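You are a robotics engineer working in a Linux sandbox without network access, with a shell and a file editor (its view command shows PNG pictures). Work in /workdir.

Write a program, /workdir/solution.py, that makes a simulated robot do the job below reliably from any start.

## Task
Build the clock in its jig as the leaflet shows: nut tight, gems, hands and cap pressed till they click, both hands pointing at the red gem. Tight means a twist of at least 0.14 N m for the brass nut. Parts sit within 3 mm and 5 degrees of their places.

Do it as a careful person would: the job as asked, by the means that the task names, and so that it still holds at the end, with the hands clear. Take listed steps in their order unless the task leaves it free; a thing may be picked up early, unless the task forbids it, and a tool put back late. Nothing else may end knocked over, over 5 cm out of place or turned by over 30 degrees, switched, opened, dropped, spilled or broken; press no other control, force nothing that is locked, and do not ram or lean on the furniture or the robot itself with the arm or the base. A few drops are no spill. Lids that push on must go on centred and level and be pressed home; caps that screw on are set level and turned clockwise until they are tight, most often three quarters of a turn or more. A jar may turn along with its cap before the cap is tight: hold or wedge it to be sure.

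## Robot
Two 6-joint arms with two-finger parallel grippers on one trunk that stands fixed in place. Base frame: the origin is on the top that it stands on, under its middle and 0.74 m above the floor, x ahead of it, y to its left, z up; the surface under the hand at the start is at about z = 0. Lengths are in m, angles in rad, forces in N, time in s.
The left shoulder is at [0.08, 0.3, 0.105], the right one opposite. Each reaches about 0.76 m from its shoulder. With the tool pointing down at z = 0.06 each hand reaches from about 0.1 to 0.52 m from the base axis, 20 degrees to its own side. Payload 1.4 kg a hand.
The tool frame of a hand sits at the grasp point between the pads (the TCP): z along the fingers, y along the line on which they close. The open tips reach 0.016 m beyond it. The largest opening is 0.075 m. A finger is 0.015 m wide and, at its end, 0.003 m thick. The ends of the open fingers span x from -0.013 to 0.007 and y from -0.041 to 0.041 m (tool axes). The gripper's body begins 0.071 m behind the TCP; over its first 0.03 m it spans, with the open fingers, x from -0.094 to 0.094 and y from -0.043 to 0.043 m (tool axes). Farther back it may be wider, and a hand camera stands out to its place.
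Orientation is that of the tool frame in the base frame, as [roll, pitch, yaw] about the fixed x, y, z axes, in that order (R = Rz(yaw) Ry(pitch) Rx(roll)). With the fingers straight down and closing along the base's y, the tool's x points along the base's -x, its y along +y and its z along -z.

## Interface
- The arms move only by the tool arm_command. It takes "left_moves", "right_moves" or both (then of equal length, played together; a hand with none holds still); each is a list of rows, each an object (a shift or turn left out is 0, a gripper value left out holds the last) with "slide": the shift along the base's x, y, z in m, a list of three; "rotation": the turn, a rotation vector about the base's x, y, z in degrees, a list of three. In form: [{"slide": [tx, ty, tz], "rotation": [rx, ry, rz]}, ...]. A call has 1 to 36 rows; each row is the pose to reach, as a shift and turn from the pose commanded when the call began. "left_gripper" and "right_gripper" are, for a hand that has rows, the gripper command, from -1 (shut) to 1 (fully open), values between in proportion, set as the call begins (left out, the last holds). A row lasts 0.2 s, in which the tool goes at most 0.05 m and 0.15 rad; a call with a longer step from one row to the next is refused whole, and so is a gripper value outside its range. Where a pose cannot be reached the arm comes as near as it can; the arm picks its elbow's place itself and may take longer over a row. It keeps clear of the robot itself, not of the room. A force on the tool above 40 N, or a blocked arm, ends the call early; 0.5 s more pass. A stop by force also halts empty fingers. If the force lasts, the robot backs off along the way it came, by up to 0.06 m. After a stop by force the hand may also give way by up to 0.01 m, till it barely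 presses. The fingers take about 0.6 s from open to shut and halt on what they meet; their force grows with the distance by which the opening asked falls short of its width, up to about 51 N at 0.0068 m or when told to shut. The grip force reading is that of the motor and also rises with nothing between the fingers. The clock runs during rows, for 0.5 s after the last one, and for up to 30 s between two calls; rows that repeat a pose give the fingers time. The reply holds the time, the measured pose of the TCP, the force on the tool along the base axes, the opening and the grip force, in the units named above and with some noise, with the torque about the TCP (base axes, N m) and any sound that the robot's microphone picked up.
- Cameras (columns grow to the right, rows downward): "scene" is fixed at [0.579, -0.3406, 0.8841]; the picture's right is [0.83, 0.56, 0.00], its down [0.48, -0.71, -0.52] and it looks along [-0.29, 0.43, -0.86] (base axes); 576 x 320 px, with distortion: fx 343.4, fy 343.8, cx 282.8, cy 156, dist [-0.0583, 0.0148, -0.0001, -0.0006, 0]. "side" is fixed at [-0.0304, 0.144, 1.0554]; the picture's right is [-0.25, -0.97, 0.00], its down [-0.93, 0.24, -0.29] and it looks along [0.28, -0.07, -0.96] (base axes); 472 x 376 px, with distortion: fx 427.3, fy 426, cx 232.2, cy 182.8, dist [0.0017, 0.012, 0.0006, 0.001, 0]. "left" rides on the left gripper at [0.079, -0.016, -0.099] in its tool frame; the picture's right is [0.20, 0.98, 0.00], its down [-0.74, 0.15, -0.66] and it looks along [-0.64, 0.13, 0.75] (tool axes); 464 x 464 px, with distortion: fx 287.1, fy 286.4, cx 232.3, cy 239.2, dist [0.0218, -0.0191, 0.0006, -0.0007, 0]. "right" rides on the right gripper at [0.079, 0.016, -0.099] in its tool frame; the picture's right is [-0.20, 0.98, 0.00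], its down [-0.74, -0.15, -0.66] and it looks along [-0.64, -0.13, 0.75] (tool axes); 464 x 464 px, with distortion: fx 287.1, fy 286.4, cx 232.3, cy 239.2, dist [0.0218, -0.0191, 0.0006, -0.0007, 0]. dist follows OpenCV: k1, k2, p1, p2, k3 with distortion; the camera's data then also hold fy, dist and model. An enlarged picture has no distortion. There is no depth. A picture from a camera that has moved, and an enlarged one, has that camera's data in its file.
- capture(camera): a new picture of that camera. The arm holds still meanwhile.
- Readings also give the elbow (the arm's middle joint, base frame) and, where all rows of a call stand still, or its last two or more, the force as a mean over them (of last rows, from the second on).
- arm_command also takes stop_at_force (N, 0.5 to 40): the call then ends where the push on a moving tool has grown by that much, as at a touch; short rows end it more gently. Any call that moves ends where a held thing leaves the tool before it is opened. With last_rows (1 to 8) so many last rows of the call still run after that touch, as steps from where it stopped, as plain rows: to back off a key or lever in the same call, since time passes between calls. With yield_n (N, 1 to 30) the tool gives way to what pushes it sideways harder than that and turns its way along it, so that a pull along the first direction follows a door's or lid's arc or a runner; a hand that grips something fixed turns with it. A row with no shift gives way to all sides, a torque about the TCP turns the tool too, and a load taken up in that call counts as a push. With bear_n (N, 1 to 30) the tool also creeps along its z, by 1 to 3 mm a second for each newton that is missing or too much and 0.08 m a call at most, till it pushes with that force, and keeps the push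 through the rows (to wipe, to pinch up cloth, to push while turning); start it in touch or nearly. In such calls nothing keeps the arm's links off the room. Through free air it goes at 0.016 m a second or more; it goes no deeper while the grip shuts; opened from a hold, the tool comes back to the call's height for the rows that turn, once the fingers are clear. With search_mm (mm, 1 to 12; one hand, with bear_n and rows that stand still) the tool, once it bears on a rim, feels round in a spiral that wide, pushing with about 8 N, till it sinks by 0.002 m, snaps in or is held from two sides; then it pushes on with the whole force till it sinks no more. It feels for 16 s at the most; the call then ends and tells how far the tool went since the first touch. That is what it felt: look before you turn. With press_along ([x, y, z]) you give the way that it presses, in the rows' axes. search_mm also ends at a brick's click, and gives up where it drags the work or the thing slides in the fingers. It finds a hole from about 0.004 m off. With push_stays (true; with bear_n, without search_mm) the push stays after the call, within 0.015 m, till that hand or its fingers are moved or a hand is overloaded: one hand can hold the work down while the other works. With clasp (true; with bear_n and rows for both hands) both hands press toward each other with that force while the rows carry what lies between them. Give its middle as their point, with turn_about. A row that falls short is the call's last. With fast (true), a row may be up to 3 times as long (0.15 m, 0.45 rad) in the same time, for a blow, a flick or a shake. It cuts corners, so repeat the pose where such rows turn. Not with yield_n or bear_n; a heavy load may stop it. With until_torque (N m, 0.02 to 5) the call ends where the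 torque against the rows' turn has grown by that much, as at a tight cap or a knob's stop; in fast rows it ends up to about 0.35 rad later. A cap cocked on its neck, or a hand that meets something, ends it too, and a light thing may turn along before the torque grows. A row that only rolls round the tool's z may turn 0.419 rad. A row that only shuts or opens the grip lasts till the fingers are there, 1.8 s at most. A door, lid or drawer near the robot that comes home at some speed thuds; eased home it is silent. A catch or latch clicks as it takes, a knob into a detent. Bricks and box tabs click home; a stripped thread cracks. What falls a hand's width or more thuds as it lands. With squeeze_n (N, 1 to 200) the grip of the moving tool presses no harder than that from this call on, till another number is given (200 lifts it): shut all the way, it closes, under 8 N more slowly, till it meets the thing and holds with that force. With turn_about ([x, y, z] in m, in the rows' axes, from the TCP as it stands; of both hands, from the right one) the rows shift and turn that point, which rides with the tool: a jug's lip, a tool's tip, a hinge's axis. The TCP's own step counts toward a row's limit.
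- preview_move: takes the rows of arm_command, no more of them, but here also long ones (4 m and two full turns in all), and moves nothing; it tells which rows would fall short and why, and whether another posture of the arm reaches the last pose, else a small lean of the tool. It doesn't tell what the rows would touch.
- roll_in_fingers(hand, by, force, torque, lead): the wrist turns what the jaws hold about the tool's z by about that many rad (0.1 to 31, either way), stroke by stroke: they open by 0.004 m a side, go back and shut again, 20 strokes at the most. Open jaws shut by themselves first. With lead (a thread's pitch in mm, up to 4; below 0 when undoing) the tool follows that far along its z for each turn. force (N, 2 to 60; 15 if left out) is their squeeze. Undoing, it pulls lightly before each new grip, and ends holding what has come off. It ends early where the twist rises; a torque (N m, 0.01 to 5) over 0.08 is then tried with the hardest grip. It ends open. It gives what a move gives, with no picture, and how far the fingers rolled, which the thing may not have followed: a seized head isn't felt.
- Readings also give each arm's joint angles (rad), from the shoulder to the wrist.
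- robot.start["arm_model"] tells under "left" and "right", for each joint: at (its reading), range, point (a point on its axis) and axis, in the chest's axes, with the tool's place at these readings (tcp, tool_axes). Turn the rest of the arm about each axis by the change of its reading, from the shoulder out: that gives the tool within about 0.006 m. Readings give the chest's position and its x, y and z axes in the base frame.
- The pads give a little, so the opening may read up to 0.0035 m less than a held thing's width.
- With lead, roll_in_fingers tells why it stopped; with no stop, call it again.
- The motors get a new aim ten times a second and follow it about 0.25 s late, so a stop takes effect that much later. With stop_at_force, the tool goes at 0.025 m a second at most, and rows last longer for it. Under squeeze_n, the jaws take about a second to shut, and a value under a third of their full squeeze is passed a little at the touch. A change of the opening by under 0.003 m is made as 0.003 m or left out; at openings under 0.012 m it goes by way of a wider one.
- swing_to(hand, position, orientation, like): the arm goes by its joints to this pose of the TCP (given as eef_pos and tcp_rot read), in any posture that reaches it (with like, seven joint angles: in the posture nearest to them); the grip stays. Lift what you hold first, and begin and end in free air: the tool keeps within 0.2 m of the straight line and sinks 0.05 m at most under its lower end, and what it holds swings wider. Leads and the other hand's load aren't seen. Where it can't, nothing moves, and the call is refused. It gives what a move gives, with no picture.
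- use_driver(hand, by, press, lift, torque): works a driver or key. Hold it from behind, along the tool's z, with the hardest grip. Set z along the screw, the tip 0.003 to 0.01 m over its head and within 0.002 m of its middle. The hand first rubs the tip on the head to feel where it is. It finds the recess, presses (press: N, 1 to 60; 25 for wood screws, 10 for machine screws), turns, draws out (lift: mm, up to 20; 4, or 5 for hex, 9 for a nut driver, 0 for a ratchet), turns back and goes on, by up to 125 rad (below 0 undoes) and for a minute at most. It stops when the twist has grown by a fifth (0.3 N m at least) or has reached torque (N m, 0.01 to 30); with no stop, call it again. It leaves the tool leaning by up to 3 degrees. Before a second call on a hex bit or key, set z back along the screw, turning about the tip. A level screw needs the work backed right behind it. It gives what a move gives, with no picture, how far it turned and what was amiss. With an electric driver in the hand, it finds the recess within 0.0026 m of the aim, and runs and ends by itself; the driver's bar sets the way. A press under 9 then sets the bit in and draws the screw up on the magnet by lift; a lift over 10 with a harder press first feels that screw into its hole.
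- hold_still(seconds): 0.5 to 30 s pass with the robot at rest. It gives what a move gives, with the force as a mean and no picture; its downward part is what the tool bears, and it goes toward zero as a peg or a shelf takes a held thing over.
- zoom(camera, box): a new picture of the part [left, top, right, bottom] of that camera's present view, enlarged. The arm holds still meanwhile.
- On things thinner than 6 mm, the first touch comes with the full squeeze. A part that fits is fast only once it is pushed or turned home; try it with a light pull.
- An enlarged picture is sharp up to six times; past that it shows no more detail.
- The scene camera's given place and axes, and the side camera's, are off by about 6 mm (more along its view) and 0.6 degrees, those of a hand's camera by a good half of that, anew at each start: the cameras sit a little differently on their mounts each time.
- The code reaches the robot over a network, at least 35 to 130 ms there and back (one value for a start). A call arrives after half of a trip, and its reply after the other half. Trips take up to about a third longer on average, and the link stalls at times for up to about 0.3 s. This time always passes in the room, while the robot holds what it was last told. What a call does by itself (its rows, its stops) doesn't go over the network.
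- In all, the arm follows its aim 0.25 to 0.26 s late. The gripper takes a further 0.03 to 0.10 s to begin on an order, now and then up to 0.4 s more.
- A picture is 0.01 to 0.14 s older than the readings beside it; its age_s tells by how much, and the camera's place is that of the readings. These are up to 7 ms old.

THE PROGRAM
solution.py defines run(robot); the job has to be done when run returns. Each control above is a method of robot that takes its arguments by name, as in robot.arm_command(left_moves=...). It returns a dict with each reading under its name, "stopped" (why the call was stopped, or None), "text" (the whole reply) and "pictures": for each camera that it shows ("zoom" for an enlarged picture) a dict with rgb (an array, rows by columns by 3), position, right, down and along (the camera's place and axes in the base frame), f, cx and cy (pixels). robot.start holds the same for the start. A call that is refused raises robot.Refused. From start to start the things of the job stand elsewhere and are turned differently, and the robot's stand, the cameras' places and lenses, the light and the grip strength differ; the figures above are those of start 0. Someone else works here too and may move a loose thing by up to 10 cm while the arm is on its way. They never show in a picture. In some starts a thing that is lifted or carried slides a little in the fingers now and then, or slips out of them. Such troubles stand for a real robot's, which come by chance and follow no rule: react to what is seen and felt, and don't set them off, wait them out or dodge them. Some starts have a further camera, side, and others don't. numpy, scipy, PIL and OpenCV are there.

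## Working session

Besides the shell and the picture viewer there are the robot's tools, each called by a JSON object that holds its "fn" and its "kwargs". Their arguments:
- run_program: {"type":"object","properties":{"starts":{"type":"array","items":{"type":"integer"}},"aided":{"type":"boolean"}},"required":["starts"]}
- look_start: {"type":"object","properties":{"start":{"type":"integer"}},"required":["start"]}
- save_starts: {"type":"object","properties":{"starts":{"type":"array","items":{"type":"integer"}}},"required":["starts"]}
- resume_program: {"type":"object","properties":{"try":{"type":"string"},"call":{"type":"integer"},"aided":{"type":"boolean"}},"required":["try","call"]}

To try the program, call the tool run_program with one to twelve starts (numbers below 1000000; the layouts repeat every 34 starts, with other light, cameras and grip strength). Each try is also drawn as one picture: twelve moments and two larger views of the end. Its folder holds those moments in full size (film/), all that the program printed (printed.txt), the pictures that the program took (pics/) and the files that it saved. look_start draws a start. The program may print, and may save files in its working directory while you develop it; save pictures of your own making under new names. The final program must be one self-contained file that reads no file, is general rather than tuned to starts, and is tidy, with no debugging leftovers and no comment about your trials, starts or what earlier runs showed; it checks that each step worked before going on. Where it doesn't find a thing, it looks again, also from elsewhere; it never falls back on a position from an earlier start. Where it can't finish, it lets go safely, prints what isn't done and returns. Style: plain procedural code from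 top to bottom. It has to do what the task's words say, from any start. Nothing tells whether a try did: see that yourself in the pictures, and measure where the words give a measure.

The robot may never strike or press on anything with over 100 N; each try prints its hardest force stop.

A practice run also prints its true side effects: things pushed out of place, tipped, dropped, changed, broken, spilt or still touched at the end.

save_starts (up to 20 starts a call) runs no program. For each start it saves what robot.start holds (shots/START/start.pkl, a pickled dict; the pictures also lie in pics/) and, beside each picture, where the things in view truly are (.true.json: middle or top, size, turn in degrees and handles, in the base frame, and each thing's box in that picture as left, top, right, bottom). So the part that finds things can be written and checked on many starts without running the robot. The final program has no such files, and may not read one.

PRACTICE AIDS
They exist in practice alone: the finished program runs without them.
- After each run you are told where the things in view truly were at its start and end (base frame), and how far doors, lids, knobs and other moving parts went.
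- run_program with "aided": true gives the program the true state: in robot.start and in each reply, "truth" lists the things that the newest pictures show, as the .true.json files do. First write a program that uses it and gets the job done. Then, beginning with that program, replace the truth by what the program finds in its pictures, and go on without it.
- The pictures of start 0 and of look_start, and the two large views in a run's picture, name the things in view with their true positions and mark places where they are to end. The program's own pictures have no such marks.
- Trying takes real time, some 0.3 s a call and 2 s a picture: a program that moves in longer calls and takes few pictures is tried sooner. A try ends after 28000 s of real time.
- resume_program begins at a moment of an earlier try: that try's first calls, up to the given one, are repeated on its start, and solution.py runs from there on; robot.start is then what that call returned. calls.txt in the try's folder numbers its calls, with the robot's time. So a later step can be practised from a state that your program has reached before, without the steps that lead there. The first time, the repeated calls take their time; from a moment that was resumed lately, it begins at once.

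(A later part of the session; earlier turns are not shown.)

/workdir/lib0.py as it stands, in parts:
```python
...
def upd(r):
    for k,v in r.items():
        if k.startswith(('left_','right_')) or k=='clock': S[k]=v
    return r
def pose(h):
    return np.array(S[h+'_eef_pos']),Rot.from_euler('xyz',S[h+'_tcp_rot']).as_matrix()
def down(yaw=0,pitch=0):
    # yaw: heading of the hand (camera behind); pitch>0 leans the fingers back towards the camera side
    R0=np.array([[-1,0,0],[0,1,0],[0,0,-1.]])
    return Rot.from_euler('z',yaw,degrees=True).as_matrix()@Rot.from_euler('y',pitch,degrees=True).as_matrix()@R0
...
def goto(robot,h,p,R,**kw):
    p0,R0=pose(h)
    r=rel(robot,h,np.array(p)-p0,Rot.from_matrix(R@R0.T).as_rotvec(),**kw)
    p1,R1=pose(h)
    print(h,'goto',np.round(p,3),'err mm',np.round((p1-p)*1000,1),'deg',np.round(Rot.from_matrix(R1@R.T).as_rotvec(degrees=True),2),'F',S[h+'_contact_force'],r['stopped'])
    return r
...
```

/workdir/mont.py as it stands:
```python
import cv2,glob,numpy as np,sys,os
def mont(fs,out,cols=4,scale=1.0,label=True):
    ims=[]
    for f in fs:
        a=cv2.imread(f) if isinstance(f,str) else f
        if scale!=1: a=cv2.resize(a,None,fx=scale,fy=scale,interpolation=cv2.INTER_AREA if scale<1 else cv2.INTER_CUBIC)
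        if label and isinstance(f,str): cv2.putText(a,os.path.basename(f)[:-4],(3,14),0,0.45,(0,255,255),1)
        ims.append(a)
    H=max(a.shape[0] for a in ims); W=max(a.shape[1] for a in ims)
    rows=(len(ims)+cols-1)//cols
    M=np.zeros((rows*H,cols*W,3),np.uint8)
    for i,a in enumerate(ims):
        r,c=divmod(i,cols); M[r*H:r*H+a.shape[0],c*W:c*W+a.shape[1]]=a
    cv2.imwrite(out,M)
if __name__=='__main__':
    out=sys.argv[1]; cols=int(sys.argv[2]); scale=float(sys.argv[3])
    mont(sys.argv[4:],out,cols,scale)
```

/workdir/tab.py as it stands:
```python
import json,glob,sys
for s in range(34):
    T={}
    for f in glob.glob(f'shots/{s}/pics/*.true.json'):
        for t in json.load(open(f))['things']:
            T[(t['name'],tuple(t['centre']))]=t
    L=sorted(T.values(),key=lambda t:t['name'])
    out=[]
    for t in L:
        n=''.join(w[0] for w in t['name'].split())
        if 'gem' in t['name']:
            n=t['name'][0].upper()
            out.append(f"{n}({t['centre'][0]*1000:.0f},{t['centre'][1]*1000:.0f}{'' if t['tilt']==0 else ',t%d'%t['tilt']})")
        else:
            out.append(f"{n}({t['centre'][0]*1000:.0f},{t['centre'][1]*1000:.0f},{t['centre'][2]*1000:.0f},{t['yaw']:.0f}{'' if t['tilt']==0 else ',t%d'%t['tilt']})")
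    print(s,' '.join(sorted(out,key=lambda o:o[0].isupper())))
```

View /workdir/v/a.png

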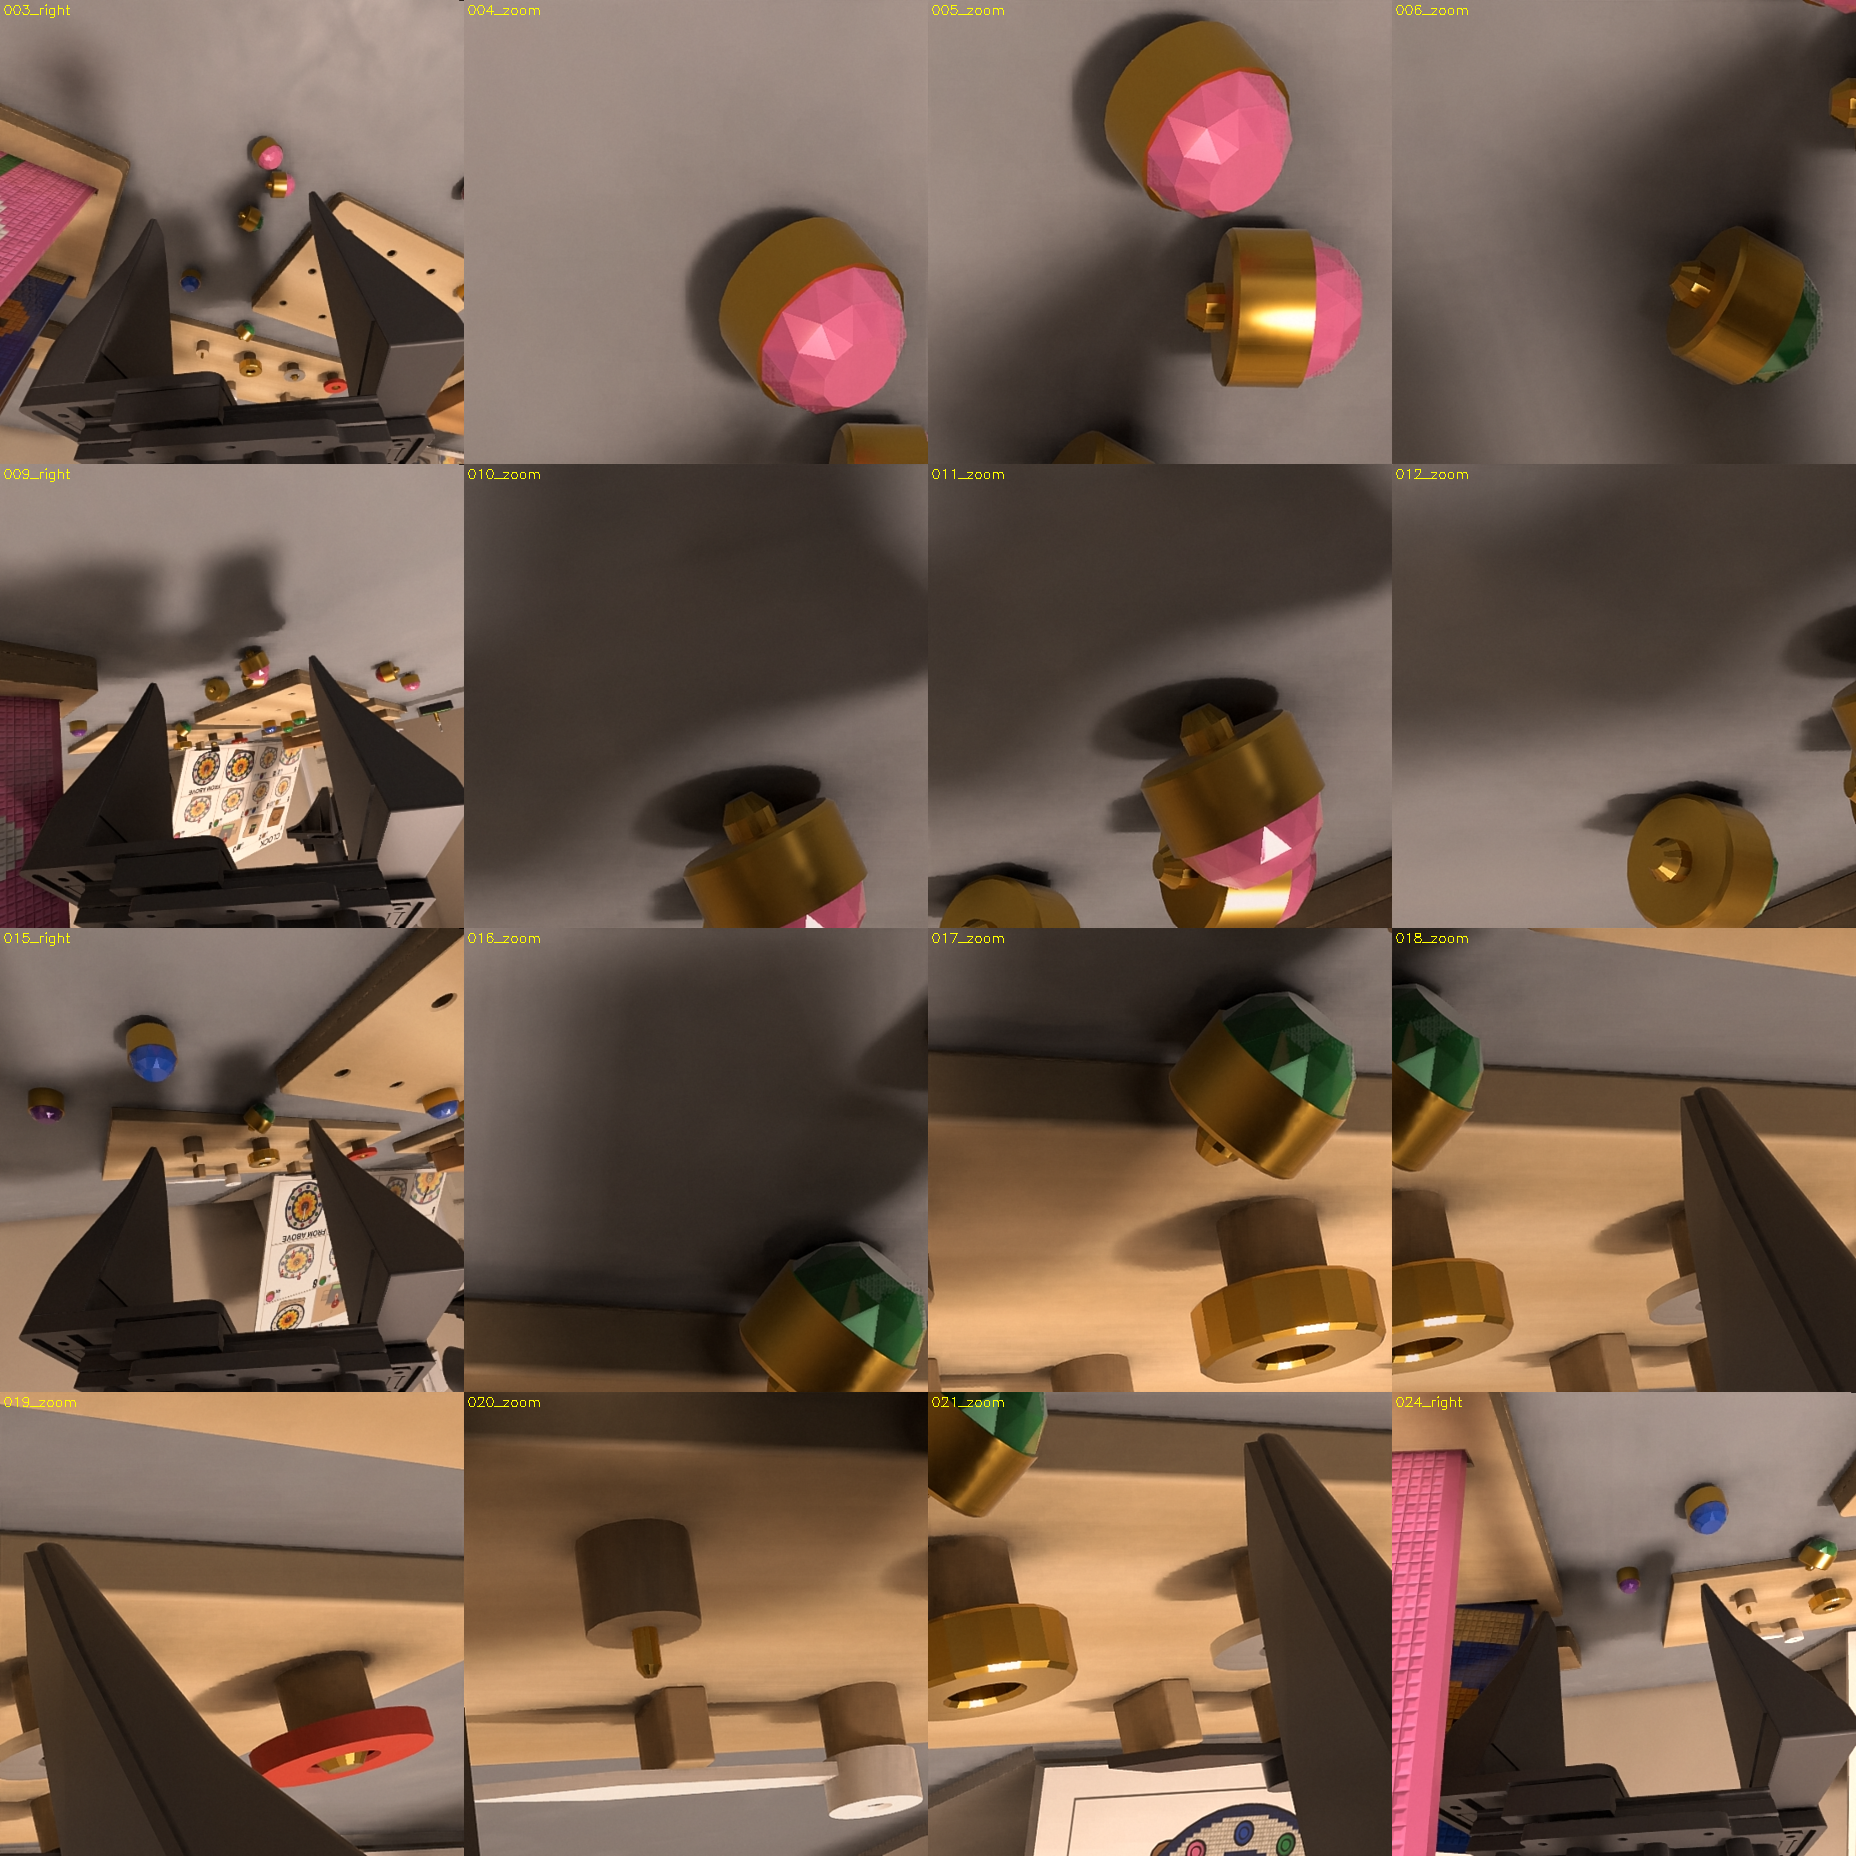

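View /workdir/v/b.png

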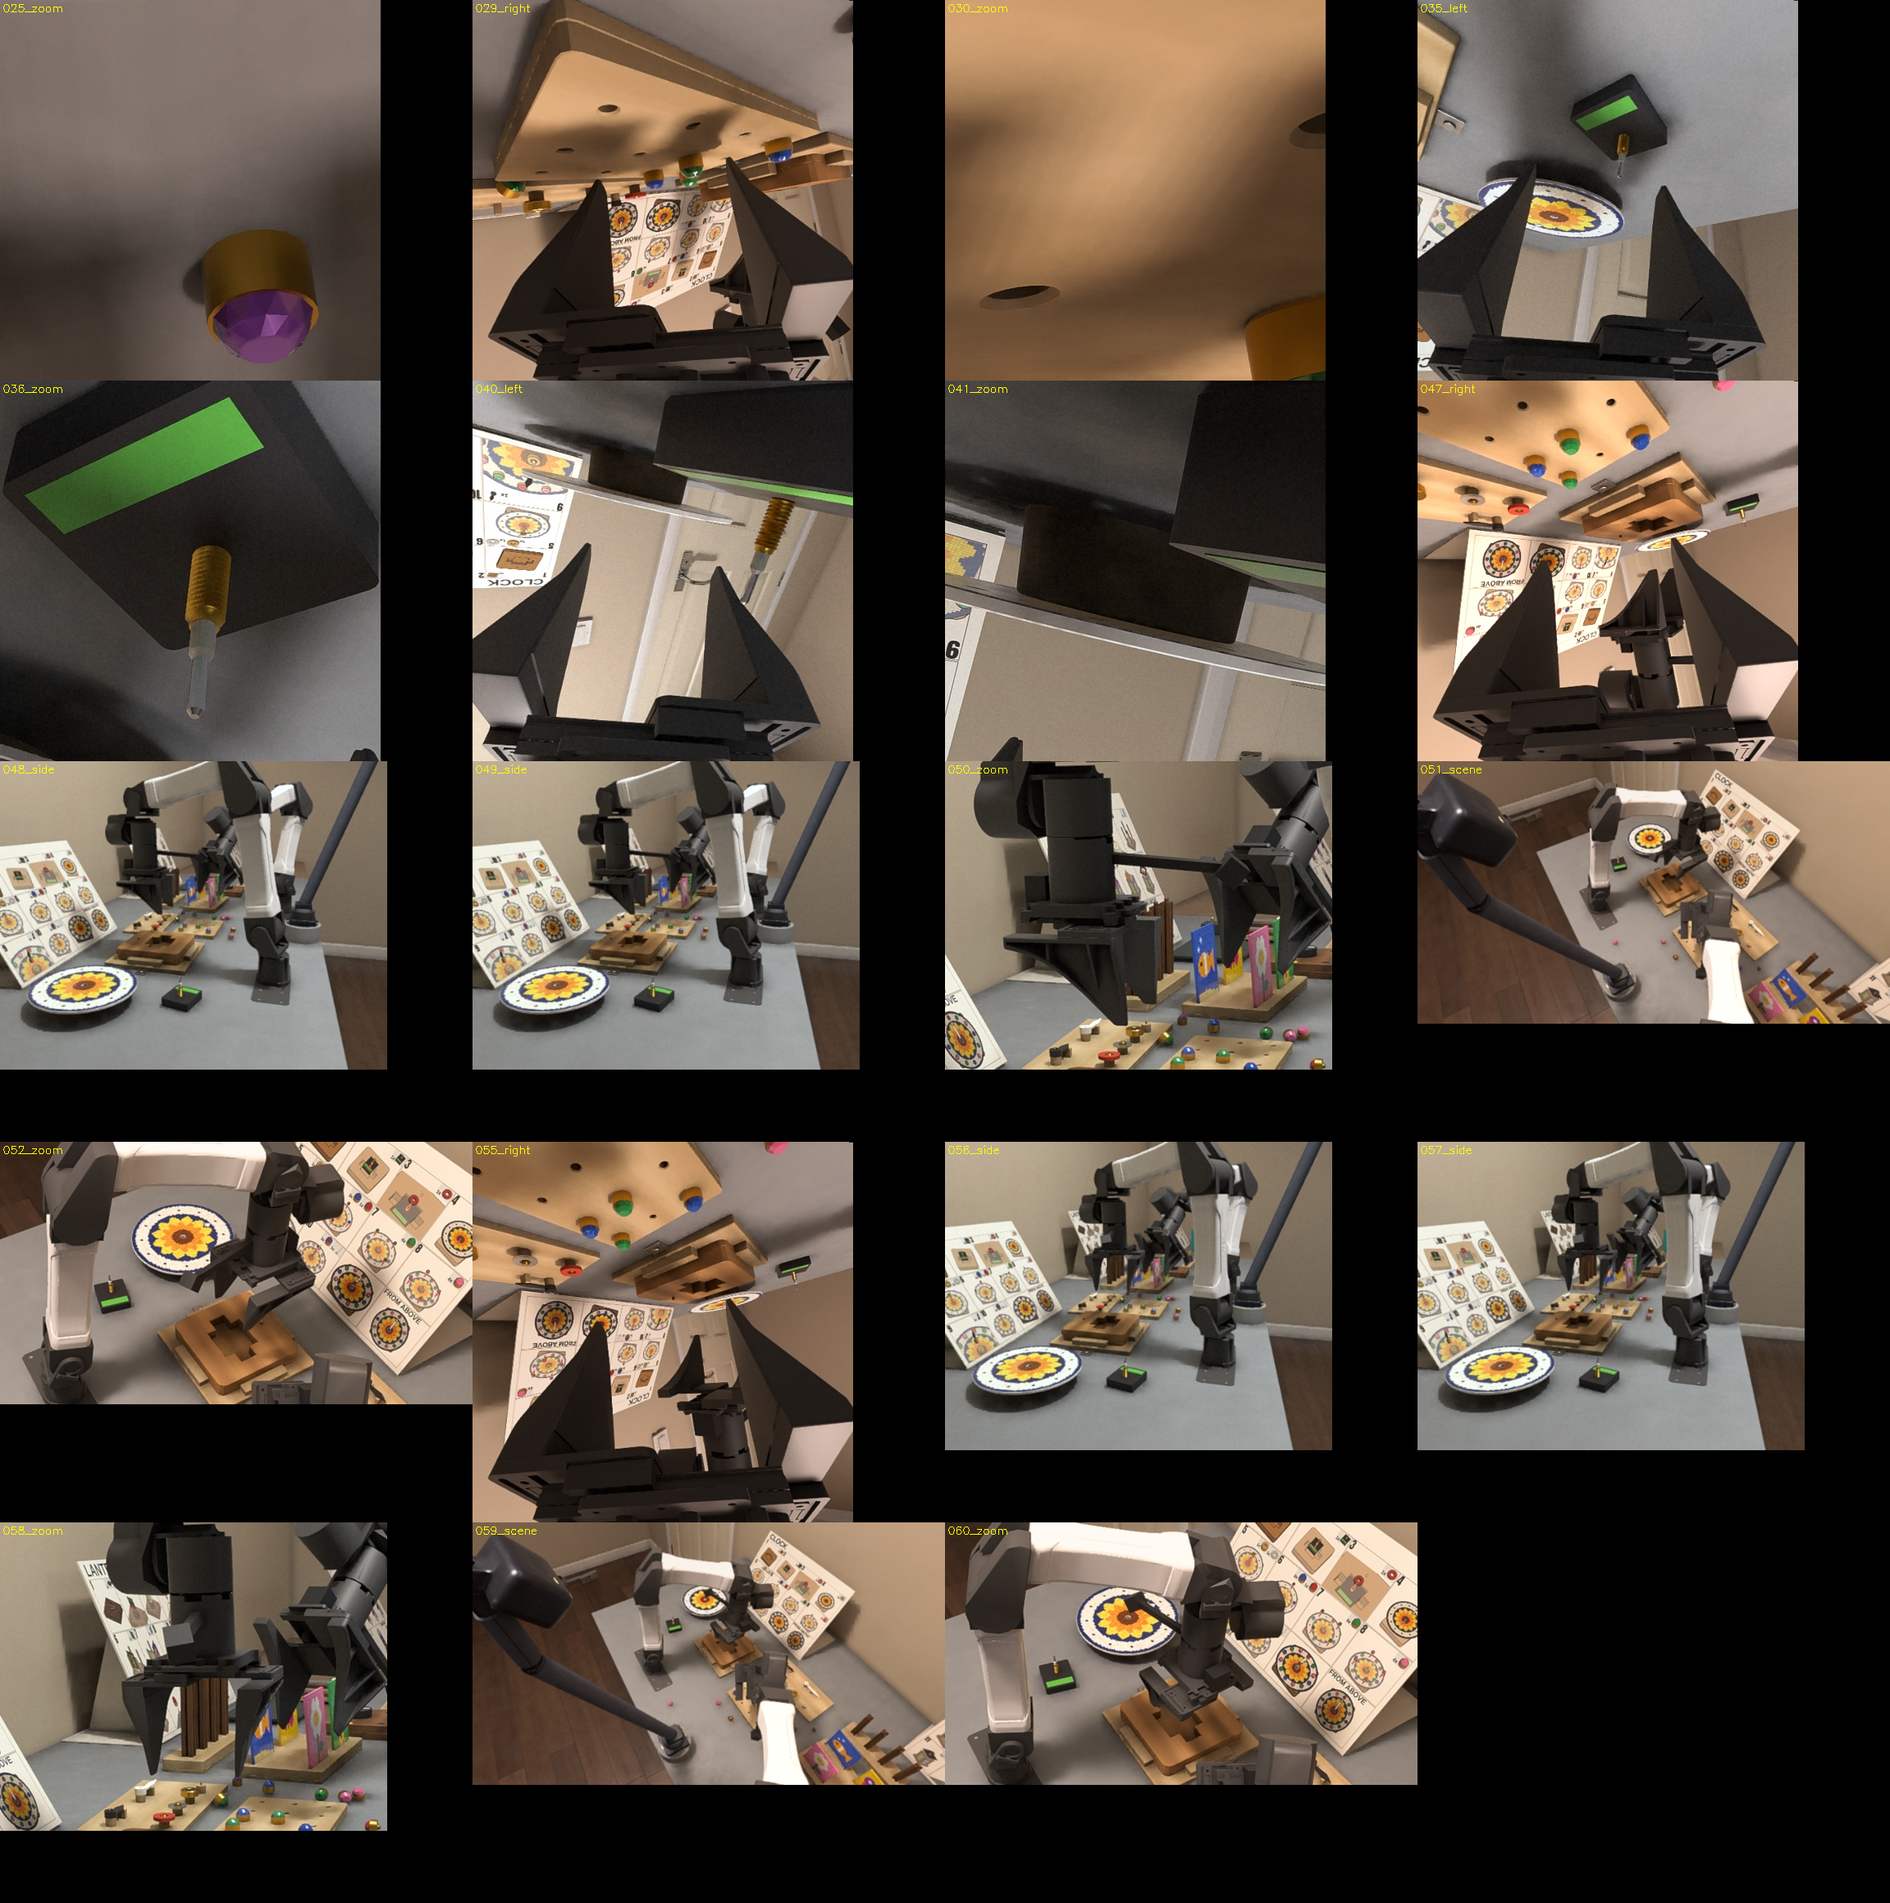

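```bash
cd /workdir
python3 mont.py v/a.png 2 1.7 runs/005_start25/pics/05[028]_zoom.png runs/005_start25/pics/060_zoom.png; cat runs/005_start25/pics/05[08]_zoom.json
```

```text
{"position": [0.0349, 1.0261, 0.3246], "right": [-0.9626, -0.2709, 0.0], "down": [-0.0661, 0.2348, -0.9698], "along": [0.2627, -0.9335, -0.2439], "f": 1202.5, "cx": 314.6, "cy": 311.0, "age_s": 0.088}{"position": [0.0349, 1.0261, 0.3246], "right": [-0.9626, -0.2709, 0.0], "down": [-0.0661, 0.2348, -0.9698], "along": [0.2627, -0.9335, -0.2439], "f": 1202.5, "cx": 314.6, "cy": 311.0, "age_s": 0.097}
```

View /workdir/v/a.png

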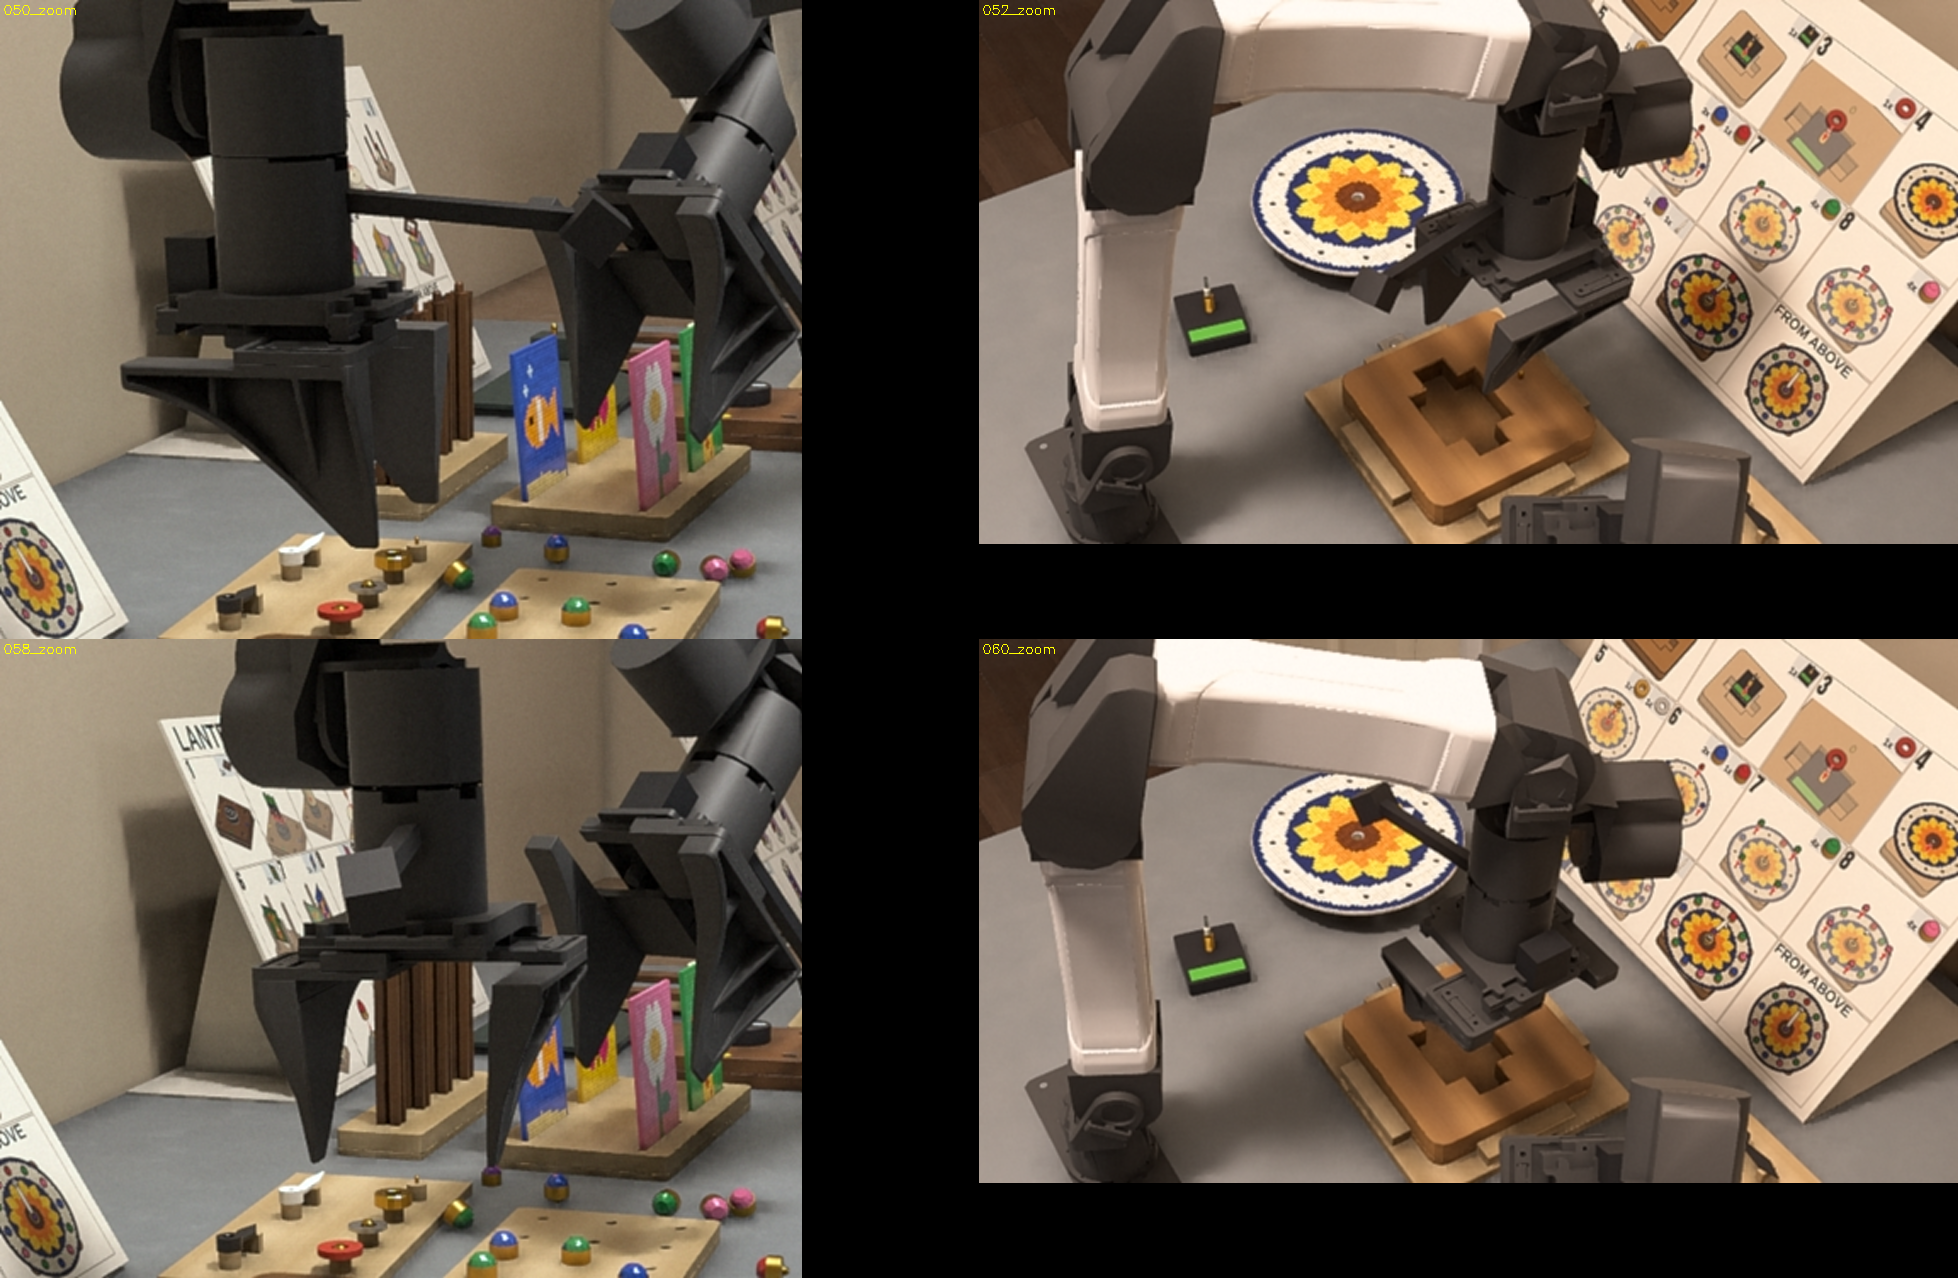

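```bash
cd /workdir
cat lib0.py > solution.py; cat >> solution.py <<'E'
def run(robot):
    upd(robot.start)
    T={t['name']:t for t in robot.start['truth']}
    D=np.array(T['clock dial']['centre'])
    rng=np.random.default_rng(1)
    h='left'; base=np.array([0.06,0.3])
    rad=np.degrees(np.arctan2(*(D[:2]-base)[::-1]))
    log=[]
    p,R=pose(h); goto(robot,h,[p[0]-0.03,p[1],0.15],down(0,0))
    for i in range(36):
        yaw=rad+[0,40,80,100,50,0,-40,-80,-100,-60,-20,20][i%12]+rng.uniform(-8,8)
        R=Rot.from_rotvec([rng.uniform(-.3,.3),rng.uniform(-.3,.3),0]).as_matrix()@down(yaw,rng.uniform(-20,10))
        view=R@np.array([-0.45,0.1,0.89]); cam=D-view*rng.uniform(0.2,0.27)
        p=cam-R@np.array([0.079,-0.016,-0.099])
        p[2]=max(p[2],0.11); p[0]=min(p[0],0.42)
        goto(robot,h,p,R,hold=2)
        c=robot.capture(camera=h)['pictures'][h]
        log.append((dict(S),c))
    pickle.dump((robot.start['arm_model'],T,log),open('cal.pkl','wb'))
E
```

```text
(no output)
```

{"fn": "run_program", "kwargs": {"starts": [0,2,34], "aided": true}}

```text
start 0: the program ran to its end; ended at 70 s after 73 calls; force stops 0; side effects: none; picture: runs/006_start0/film.png
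truly, at the start (base frame, m): clock movement middle [0.172, 0.071, 0.027], turned -88.0 degrees; rubber washer middle [0.422, -0.035, 0.02], turned -90.0 degrees; clock dial middle [0.325, 0.429, 0.032], turned -76.0 degrees; steel washer middle [0.422, -0.085, 0.019], turned -90.0 degrees; brass nut middle [0.422, -0.135, 0.022], turned -90.0 degrees; hour hand middle [0.482, -0.048, 0.022], turned 180.0 degrees; minute hand middle [0.482, -0.158, 0.022], turned -180.0 degrees; centre cap middle [0.407, -0.207, 0.014], turned -137.0 degrees; green gem middle [0.292, -0.085, 0.017], turned -90.0 degrees; pink gem middle [0.332, -0.125, 0.017], turned -90.0 degrees; blue gem middle [0.171, -0.041, 0.008], turned 39.0 degrees; green gem middle [0.365, -0.231, 0.008], turned 16.0 degrees; pink gem middle [0.319, -0.276, 0.008], turned -114.0 degrees; blue gem middle [0.332, -0.085, 0.017], turned -90.0 degrees; green gem middle [0.252, -0.125, 0.017], turned -90.0 degrees; pink gem middle [0.292, -0.045, 0.017], turned -90.0 degrees
truly, at the end (base frame, m): clock movement middle [0.172, 0.071, 0.027], turned -88.0 degrees; rubber washer middle [0.422, -0.035, 0.02], turned -90.0 degrees; clock dial middle [0.325, 0.429, 0.032], turned -76.0 degrees; steel washer middle [0.422, -0.085, 0.019], turned -90.0 degrees; brass nut middle [0.422, -0.135, 0.022], turned -90.0 degrees; hour hand middle [0.482, -0.048, 0.022], turned 180.0 degrees; minute hand middle [0.482, -0.158, 0.022], turned -180.0 degrees; centre cap middle [0.407, -0.207, 0.014], turned -137.0 degrees; green gem middle [0.292, -0.085, 0.017], turned -90.0 degrees; pink gem middle [0.332, -0.125, 0.017], turned -90.0 degrees; blue gem middle [0.171, -0.041, 0.008], turned 39.0 degrees; green gem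 middle [0.365, -0.231, 0.008], turned 16.0 degrees; pink gem middle [0.319, -0.276, 0.008], turned -114.0 degrees; blue gem middle [0.332, -0.085, 0.017], turned -90.0 degrees; green gem middle [0.252, -0.125, 0.017], turned -90.0 degrees; pink gem middle [0.292, -0.045, 0.017], turned -90.0 degrees
09 0.447 0.167] err mm [ 24.5 -42.5 -34.5] deg [26.85  4.61  8.69] F [-0.1, -0.3, -0.8] None
left goto [0.332 0.421 0.177] err mm [  1.7 -16.2 -44.6] deg [ 15.93   1.63 -30.86] F [2.8, 0.6, 0.2] None
left goto [0.367 0.388 0.137] err mm [-31.6  14.4  -5.1] deg [-12.57   3.02 -58.7 ] F [1.1, 0.3, 0.3] None
left goto [0.38  0.396 0.156] err mm [-44.4   6.9 -25.4] deg [-10.19   4.17 -74.82] F [-0.5, 0.3, -1.0] None
left goto [0.341 0.38  0.158] err mm [ -3.5  16.3 -20.6] deg [ -1.43   4.51 -24.25] F [2.3, 0.4, 0.1] None
left goto [0.275 0.394 0.113] err mm [-5.4 -3.6  2.4] deg [-0.8   1.29  1.93] F [1.6, -0.8, 0.4] None
left goto [0.269 0.448 0.11 ] err mm [ 1.1  1.1 -1.6] deg [ 0.19 -0.28 -0.01] F [-1.5, -1.2, -1.2] None
left goto [0.297 0.493 0.14 ] err mm [ -5.2 -14.2  -8.1] deg [-1.61 -2.83 13.05] F [-2.3, -1.8, -0.7] None
left goto [0.332 0.468 0.161] err mm [-37.5   8.8 -29.3] deg [-15.16 -12.57  28.91] F [-1.5, -2.1, -1.7] None
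left goto [0.303 0.423 0.125] err mm [-1.  -1.6 -0.5] deg [-0.3   1.31 -0.99] F [2.6, 1.2, 1.1] None
left goto [0.281 0.45  0.149] err mm [-1.2  4.2  0.8] deg [1.45 0.44 0.12] F [-1.5, -1.2, -0.9] None
left goto [0.305 0.415 0.14 ] err mm [-0.2 -3.3 -0.6] deg [-1.17 -0.5  -0.06] F [2.3, 1.0, 1.6] None
left goto [0.305 0.383 0.13 ] err mm [-0.2 -0.4 -0.7] deg [ 0.17 -0.08 -0.02] F [1.8, 0.4, 0.6] None
left goto [0.296 0.412 0.127] err mm [-1.6  2.4 -0.6] deg [0.71 0.95 0.22] F [0.6, 1.2, -0.1] None
left goto [0.376 0.397 0.151] err mm [-19.2   4.   -5.8] deg [ -0.42 -10.28 -10.83] F [-1.6, -0.9, -1.6] None
left goto [0.374 0.408 0.133] err mm [-14.   -6.6  10. ] deg [ -6.52  -6.48 -30.68] F [-0.2, 0.1, 1.1] None
left goto [0.295 0.374 0.127] err mm [-2.5 -1.8 -1.4] deg [-0.38  0.93  1.35] F [1.7, 0.0, 1.2] None
left goto [0.323 0.424 0.122] err mm [-0.3  3.4  0. ] deg [ 0.93 -1.08 -0.11] F [-3.7, -1.2, -2.0] None
left goto [0.307 0.43  0.118] err mm [-1.4 -0.1 -0.3] deg [ 0.17  1.05 -0.06] F [2.4, 1.9, 0.6] None
left goto [0.268 0.495 0.138] err mm [ 0.4 -0.5  0.7] deg [ 0.   -0.16  0.08] F [-1.7, -2.3, -0.7] None
left goto [0.32  0.42  0.147] err mm [ 0.8 -2.3 -0.7] deg [-1.2   0.41 -0.77] F [-0.1, 0.0, 1.1] None
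left goto [0.294 0.474 0.169] err mm [ 15.3 -24.2 -11.8] deg [ 13.22   1.17 -21.67] F [-2.5, -0.5, -0.8] None
left goto [0.297 0.424 0.134] err mm [-2.7 -0.8 -1.7] deg [-0.51  0.02  0.3 ] F [2.4, 1.6, 1.5] None
left goto [0.326 0.45  0.129] err mm [-12.7 -10.6  -0.7] deg [  9.09  -8.49 -14.04] F [-2.2, -2.2, -1.3] None

start 2: the program ran to its end; ended at 58 s after 73 calls; force stops 0; side effects: none; picture: runs/006_start2/film.png
truly, at the start (base frame, m): clock movement middle [0.193, 0.373, 0.027], turned 105.0 degrees; rubber washer middle [0.422, 0.065, 0.02], turned -90.0 degrees; clock dial middle [0.37, 0.524, 0.032], turned -97.0 degrees; steel washer middle [0.422, 0.015, 0.019], turned -90.0 degrees; brass nut middle [0.422, -0.035, 0.022], turned -90.0 degrees; hour hand middle [0.482, 0.052, 0.022], turned 180.0 degrees; minute hand middle [0.482, -0.058, 0.022], turned -180.0 degrees; centre cap middle [0.463, -0.159, 0.006], turned 12.0 degrees; green gem middle [0.292, 0.015, 0.017], turned -90.0 degrees; pink gem middle [0.375, -0.012, 0.008], turned 10.0 degrees; blue gem middle [0.035, 0.125, 0.008], turned 145.0 degrees; green gem middle [0.393, -0.185, 0.008], turned 167.0 degrees; pink gem middle [0.108, -0.022, 0.009], turned 142.0 degrees; blue gem middle [0.446, 0.126, 0.009], turned 24.0 degrees; green gem middle [0.165, 0.034, 0.009], turned -16.0 degrees; pink gem middle [0.292, 0.055, 0.017], turned -90.0 degrees
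truly, at the end (base frame, m): clock movement middle [0.193, 0.373, 0.027], turned 105.0 degrees; rubber washer middle [0.422, 0.065, 0.02], turned -90.0 degrees; clock dial middle [0.37, 0.524, 0.032], turned -97.0 degrees; steel washer middle [0.422, 0.015, 0.019], turned -90.0 degrees; brass nut middle [0.422, -0.035, 0.022], turned -90.0 degrees; hour hand middle [0.482, 0.052, 0.022], turned 180.0 degrees; minute hand middle [0.482, -0.058, 0.022], turned -180.0 degrees; centre cap middle [0.463, -0.159, 0.006], turned 12.0 degrees; green gem middle [0.292, 0.015, 0.017], turned -90.0 degrees; pink gem middle [0.375, -0.012, 0.008], turned 10.0 degrees; blue gem middle [0.035, 0.125, 0.008], turned 145.0 degrees; green gem middle [0.393, -0.185, 0.008], turned 167.0 degrees; pink gem middle [0.108, -0.022, 0.009], turned 142.0 degrees; blue gem middle [0.446, 0.126, 0.009], turned 24.0 degrees; green gem middle [0.165, 0.034, 0.009], turned -16.0 degrees; pink gem middle [0.292, 0.055, 0.017], turned -90.0 degrees
rr mm [ 13.  -46.1 -37.9] deg [27.7   0.55  3.41] F [-3.0, -1.7, -1.4] None
left goto [0.383 0.516 0.177] err mm [-12.3 -22.6 -47.3] deg [ 18.36  -0.67 -36.09] F [-2.0, -1.1, 0.0] None
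left goto [0.418 0.487 0.135] err mm [-45.8   4.9  -6.1] deg [-11.06   1.25 -67.62] F [-2.6, -1.9, -1.1] None
left goto [0.42  0.495 0.156] err mm [-46.9  -3.9 -27.9] deg [ -7.61   4.86 -83.37] F [-3.7, -1.9, -2.2] None
left goto [0.398 0.475 0.156] err mm [-24.   15.3 -28.6] deg [ -1.26   3.18 -39.14] F [0.6, 0.6, 0.3] None
left goto [0.324 0.484 0.113] err mm [-1.6 -0.8 -1.3] deg [-0.39  0.8   1.15] F [2.2, 1.1, 0.4] None
left goto [0.314 0.535 0.111] err mm [1.5 2.2 0.6] deg [ 0.45 -0.5   0.57] F [-2.6, -2.2, -1.3] None
left goto [0.336 0.582 0.142] err mm [ -8.5 -24.  -16.5] deg [-1.39 -5.47 23.93] F [-2.4, -2.0, -1.6] None
left goto [0.372 0.559 0.162] err mm [-44.2  -3.  -36.2] deg [-14.41 -17.81  40.71] F [0.6, 1.3, 0.3] None
left goto [0.348 0.517 0.125] err mm [-1.4 -1.7 -1.2] deg [-0.42  0.86 -0.79] F [1.9, 2.4, 1.4] None
left goto [0.328 0.541 0.151] err mm [  9.6  -9.5 -12.8] deg [ 12.52   0.55 -18.91] F [-2.7, -2.6, -0.8] None
left goto [0.354 0.508 0.14 ] err mm [-1.6 -1.5 -0.6] deg [-0.59 -0.29  0.1 ] F [1.3, 1.0, 0.9] None
left goto [0.355 0.473 0.128] err mm [ 0.8 -2.3 -1.8] deg [-0.95 -0.17  0.27] F [2.8, 0.7, 1.2] None
left goto [0.348 0.506 0.129] err mm [-1.9  1.4  0.5] deg [ 0.88  1.   -0.  ] F [-0.1, -0.3, -0.2] None
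left goto [0.42  0.496 0.15 ] err mm [-30.7   6.1  -7.9] deg [ -0.24 -14.92 -19.4 ] F [-3.0, -2.5, -0.9] None
left goto [0.42  0.507 0.132] err mm [-32.   -6.2   8.3] deg [ -6.45 -10.4  -41.89] F [1.0, -0.1, 1.5] None
left goto [0.35  0.468 0.129] err mm [-1.4 -1.3 -3.2] deg [-0.29  0.48  1.11] F [1.7, 1.7, 1.3] None
left goto [0.371 0.517 0.122] err mm [-1.8 -6.4 -0. ] deg [ 3.76 -4.55  6.5 ] F [-3.6, -2.7, -1.9] None
left goto [0.353 0.524 0.118] err mm [-2.  -1.1 -1.1] deg [-0.28  1.25 -0.26] F [3.4, 1.7, 1.2] None
left goto [0.306 0.581 0.139] err mm [  8.9 -12.   -8.1] deg [2.19 4.45 9.62] F [-0.1, 0.0, -1.0] None
left goto [0.361 0.512 0.146] err mm [ 0.8 -3.3 -1.2] deg [-1.27  0.49 -0.52] F [2.1, 1.1, 0.8] None
left goto [0.334 0.557 0.171] err mm [ 18.4 -26.7 -13.8] deg [ 16.     2.34 -27.74] F [-3.3, -1.4, -0.8] None
left goto [0.345 0.513 0.134] err mm [ 4.7 11.7 16.9] deg [  5.92   8.81 -58.57] F [-3.2, -2.1, -0.6] None
left goto [0.372 0.546 0.129] err mm [-23.3 -20.9  20.9] deg [ 14.7  -15.93 -92.13] F [-1.1, -0.5, -0.2] None

start 34: the program ran to its end; ended at 73 s after 73 calls; force stops 0; side effects: none; picture: runs/006_start34/film.png
truly, at the start (base frame, m): clock movement middle [0.172, 0.071, 0.027], turned -88.0 degrees; rubber washer middle [0.422, -0.035, 0.02], turned -90.0 degrees; clock dial middle [0.325, 0.429, 0.032], turned -76.0 degrees; steel washer middle [0.422, -0.085, 0.019], turned -90.0 degrees; brass nut middle [0.422, -0.135, 0.022], turned -90.0 degrees; hour hand middle [0.482, -0.048, 0.022], turned 180.0 degrees; minute hand middle [0.482, -0.158, 0.022], turned -180.0 degrees; centre cap middle [0.407, -0.207, 0.014], turned -137.0 degrees; green gem middle [0.292, -0.085, 0.017], turned -90.0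 degrees; pink gem middle [0.332, -0.125, 0.017], turned -90.0 degrees; blue gem middle [0.171, -0.041, 0.008], turned 39.0 degrees; green gem middle [0.365, -0.231, 0.008], turned 16.0 degrees; pink gem middle [0.319, -0.276, 0.008], turned -114.0 degrees; blue gem middle [0.332, -0.085, 0.017], turned -90.0 degrees; green gem middle [0.252, -0.125, 0.017], turned -90.0 degrees; pink gem middle [0.292, -0.045, 0.017], turned -90.0 degrees
truly, at the end (base frame, m): clock movement middle [0.172, 0.071, 0.027], turned -88.0 degrees; rubber washer middle [0.422, -0.035, 0.02], turned -90.0 degrees; clock dial middle [0.325, 0.429, 0.032], turned -76.0 degrees; steel washer middle [0.422, -0.085, 0.019], turned -90.0 degrees; brass nut middle [0.422, -0.135, 0.022], turned -90.0 degrees; hour hand middle [0.482, -0.048, 0.022], turned 180.0 degrees; minute hand middle [0.482, -0.158, 0.022], turned -180.0 degrees; centre cap middle [0.407, -0.207, 0.014], turned -137.0 degrees; green gem middle [0.292, -0.085, 0.017], turned -90.0 degrees; pink gem middle [0.332, -0.125, 0.017], turned -90.0 degrees; blue gem middle [0.171, -0.041, 0.008], turned 39.0 degrees; green gem middle [0.365, -0.231, 0.008], turned 16.0 degrees; pink gem middle [0.319, -0.276, 0.008], turned -114.0 degrees; blue gem middle [0.332, -0.085, 0.017], turned -90.0 degrees; green gem middle [0.252, -0.125, 0.017], turned -90.0 degrees; pink gem middle [0.292, -0.045, 0.017], turned -90.0 degrees
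309 0.447 0.167] err mm [ 23.5 -43.3 -34.1] deg [27.58  4.78  9.04] F [2.8, 1.6, 0.3] None
left goto [0.332 0.421 0.177] err mm [  0.8 -17.  -44.7] deg [ 16.34   1.9  -29.99] F [-0.4, -0.5, -0.8] None
left goto [0.367 0.388 0.137] err mm [-30.6  14.4  -4.5] deg [-12.01   2.89 -57.81] F [-1.7, 0.3, -0.9] None
left goto [0.38  0.396 0.156] err mm [-43.4   5.2 -25.4] deg [ -9.73   4.31 -73.84] F [-1.2, -0.2, -0.5] None
left goto [0.341 0.38  0.158] err mm [ -4.2  18.7 -23.4] deg [ -1.77   5.47 -26.83] F [2.6, 1.5, 0.7] None
left goto [0.275 0.394 0.113] err mm [-4.3 -2.7 -0.2] deg [-0.3   1.15  1.48] F [1.5, -0.4, 1.6] None
left goto [0.269 0.448 0.11 ] err mm [0.2 2.2 0.7] deg [ 0.05 -0.15  0.43] F [-0.4, -1.6, -1.2] None
left goto [0.297 0.493 0.14 ] err mm [ -6.3 -15.7  -8.2] deg [-1.67 -2.6  13.38] F [-1.9, -1.2, -0.5] None
left goto [0.332 0.468 0.161] err mm [-37.2   7.9 -28.3] deg [-15.04 -12.54  29.14] F [-0.2, -0.7, -1.0] None
left goto [0.303 0.423 0.125] err mm [-1.7  0.2 -1.3] deg [-0.31  1.1  -1.05] F [1.8, 0.8, 0.6] None
left goto [0.281 0.45  0.149] err mm [-1.8  4.2  1.2] deg [1.35 0.15 0.17] F [-1.5, -1.4, -1.6] None
left goto [0.305 0.415 0.14 ] err mm [ 1.1 -4.5 -0.7] deg [-1.28 -0.37  0.05] F [0.2, -0.3, -0.6] None
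left goto [0.305 0.383 0.13 ] err mm [1.1 0.2 1.2] deg [-0.08 -0.2  -0.29] F [2.0, -0.3, 0.9] None
left goto [0.296 0.412 0.127] err mm [-1.8  2.1 -2.4] deg [0.76 1.05 0.23] F [1.8, 1.1, 0.9] None
left goto [0.376 0.397 0.151] err mm [-19.8   1.6  -5.5] deg [ -0.45 -10.28 -11.12] F [-3.3, -1.9, -1.2] None
left goto [0.374 0.408 0.133] err mm [-14.   -7.   10.8] deg [ -6.59  -6.76 -30.82] F [0.5, 0.2, 0.4] None
left goto [0.295 0.374 0.127] err mm [-4.5 -2.3 -2.5] deg [-0.44  1.12  1.34] F [0.4, 0.5, 0.9] None
left goto [0.323 0.424 0.122] err mm [ 1.2  1.8 -0.2] deg [ 1.28 -0.88  0.07] F [-2.6, -2.0, 0.0] None
left goto [0.307 0.43  0.118] err mm [-3.6 -0.4  1. ] deg [-0.4   1.11  0.16] F [1.6, 0.8, 1.5] None
left goto [0.268 0.495 0.138] err mm [ 1.6  3.5 -0.9] deg [ 0.09 -0.09 -0.21] F [-1.2, -1.7, -1.0] None
left goto [0.32  0.42  0.147] err mm [ 0.3 -6.   0.8] deg [-1.61 -0.08 -1.17] F [-0.8, -0.4, -0.1] None
left goto [0.294 0.474 0.169] err mm [ 13.2 -24.7 -11.2] deg [ 13.42   1.39 -21.58] F [-2.2, -0.9, -1.4] None
left goto [0.297 0.424 0.134] err mm [-1.3 -0.1 -2.3] deg [-0.4   0.04  0.19] F [0.8, 0.6, 0.7] None
left goto [0.326 0.45  0.129] err mm [-11.  -11.2   0.3] deg [  9.26  -8.72 -14.03] F [-1.4, -2.4, -0.8] None
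```

```bash
cd /workdir; ls runs; ls runs/006_start0
```

```text
003_start0
004_start0
005_start25
006_start0
006_start2
006_start34
cal.pkl
calls.txt
film
film.png
pics
printed.txt
solution.py
```

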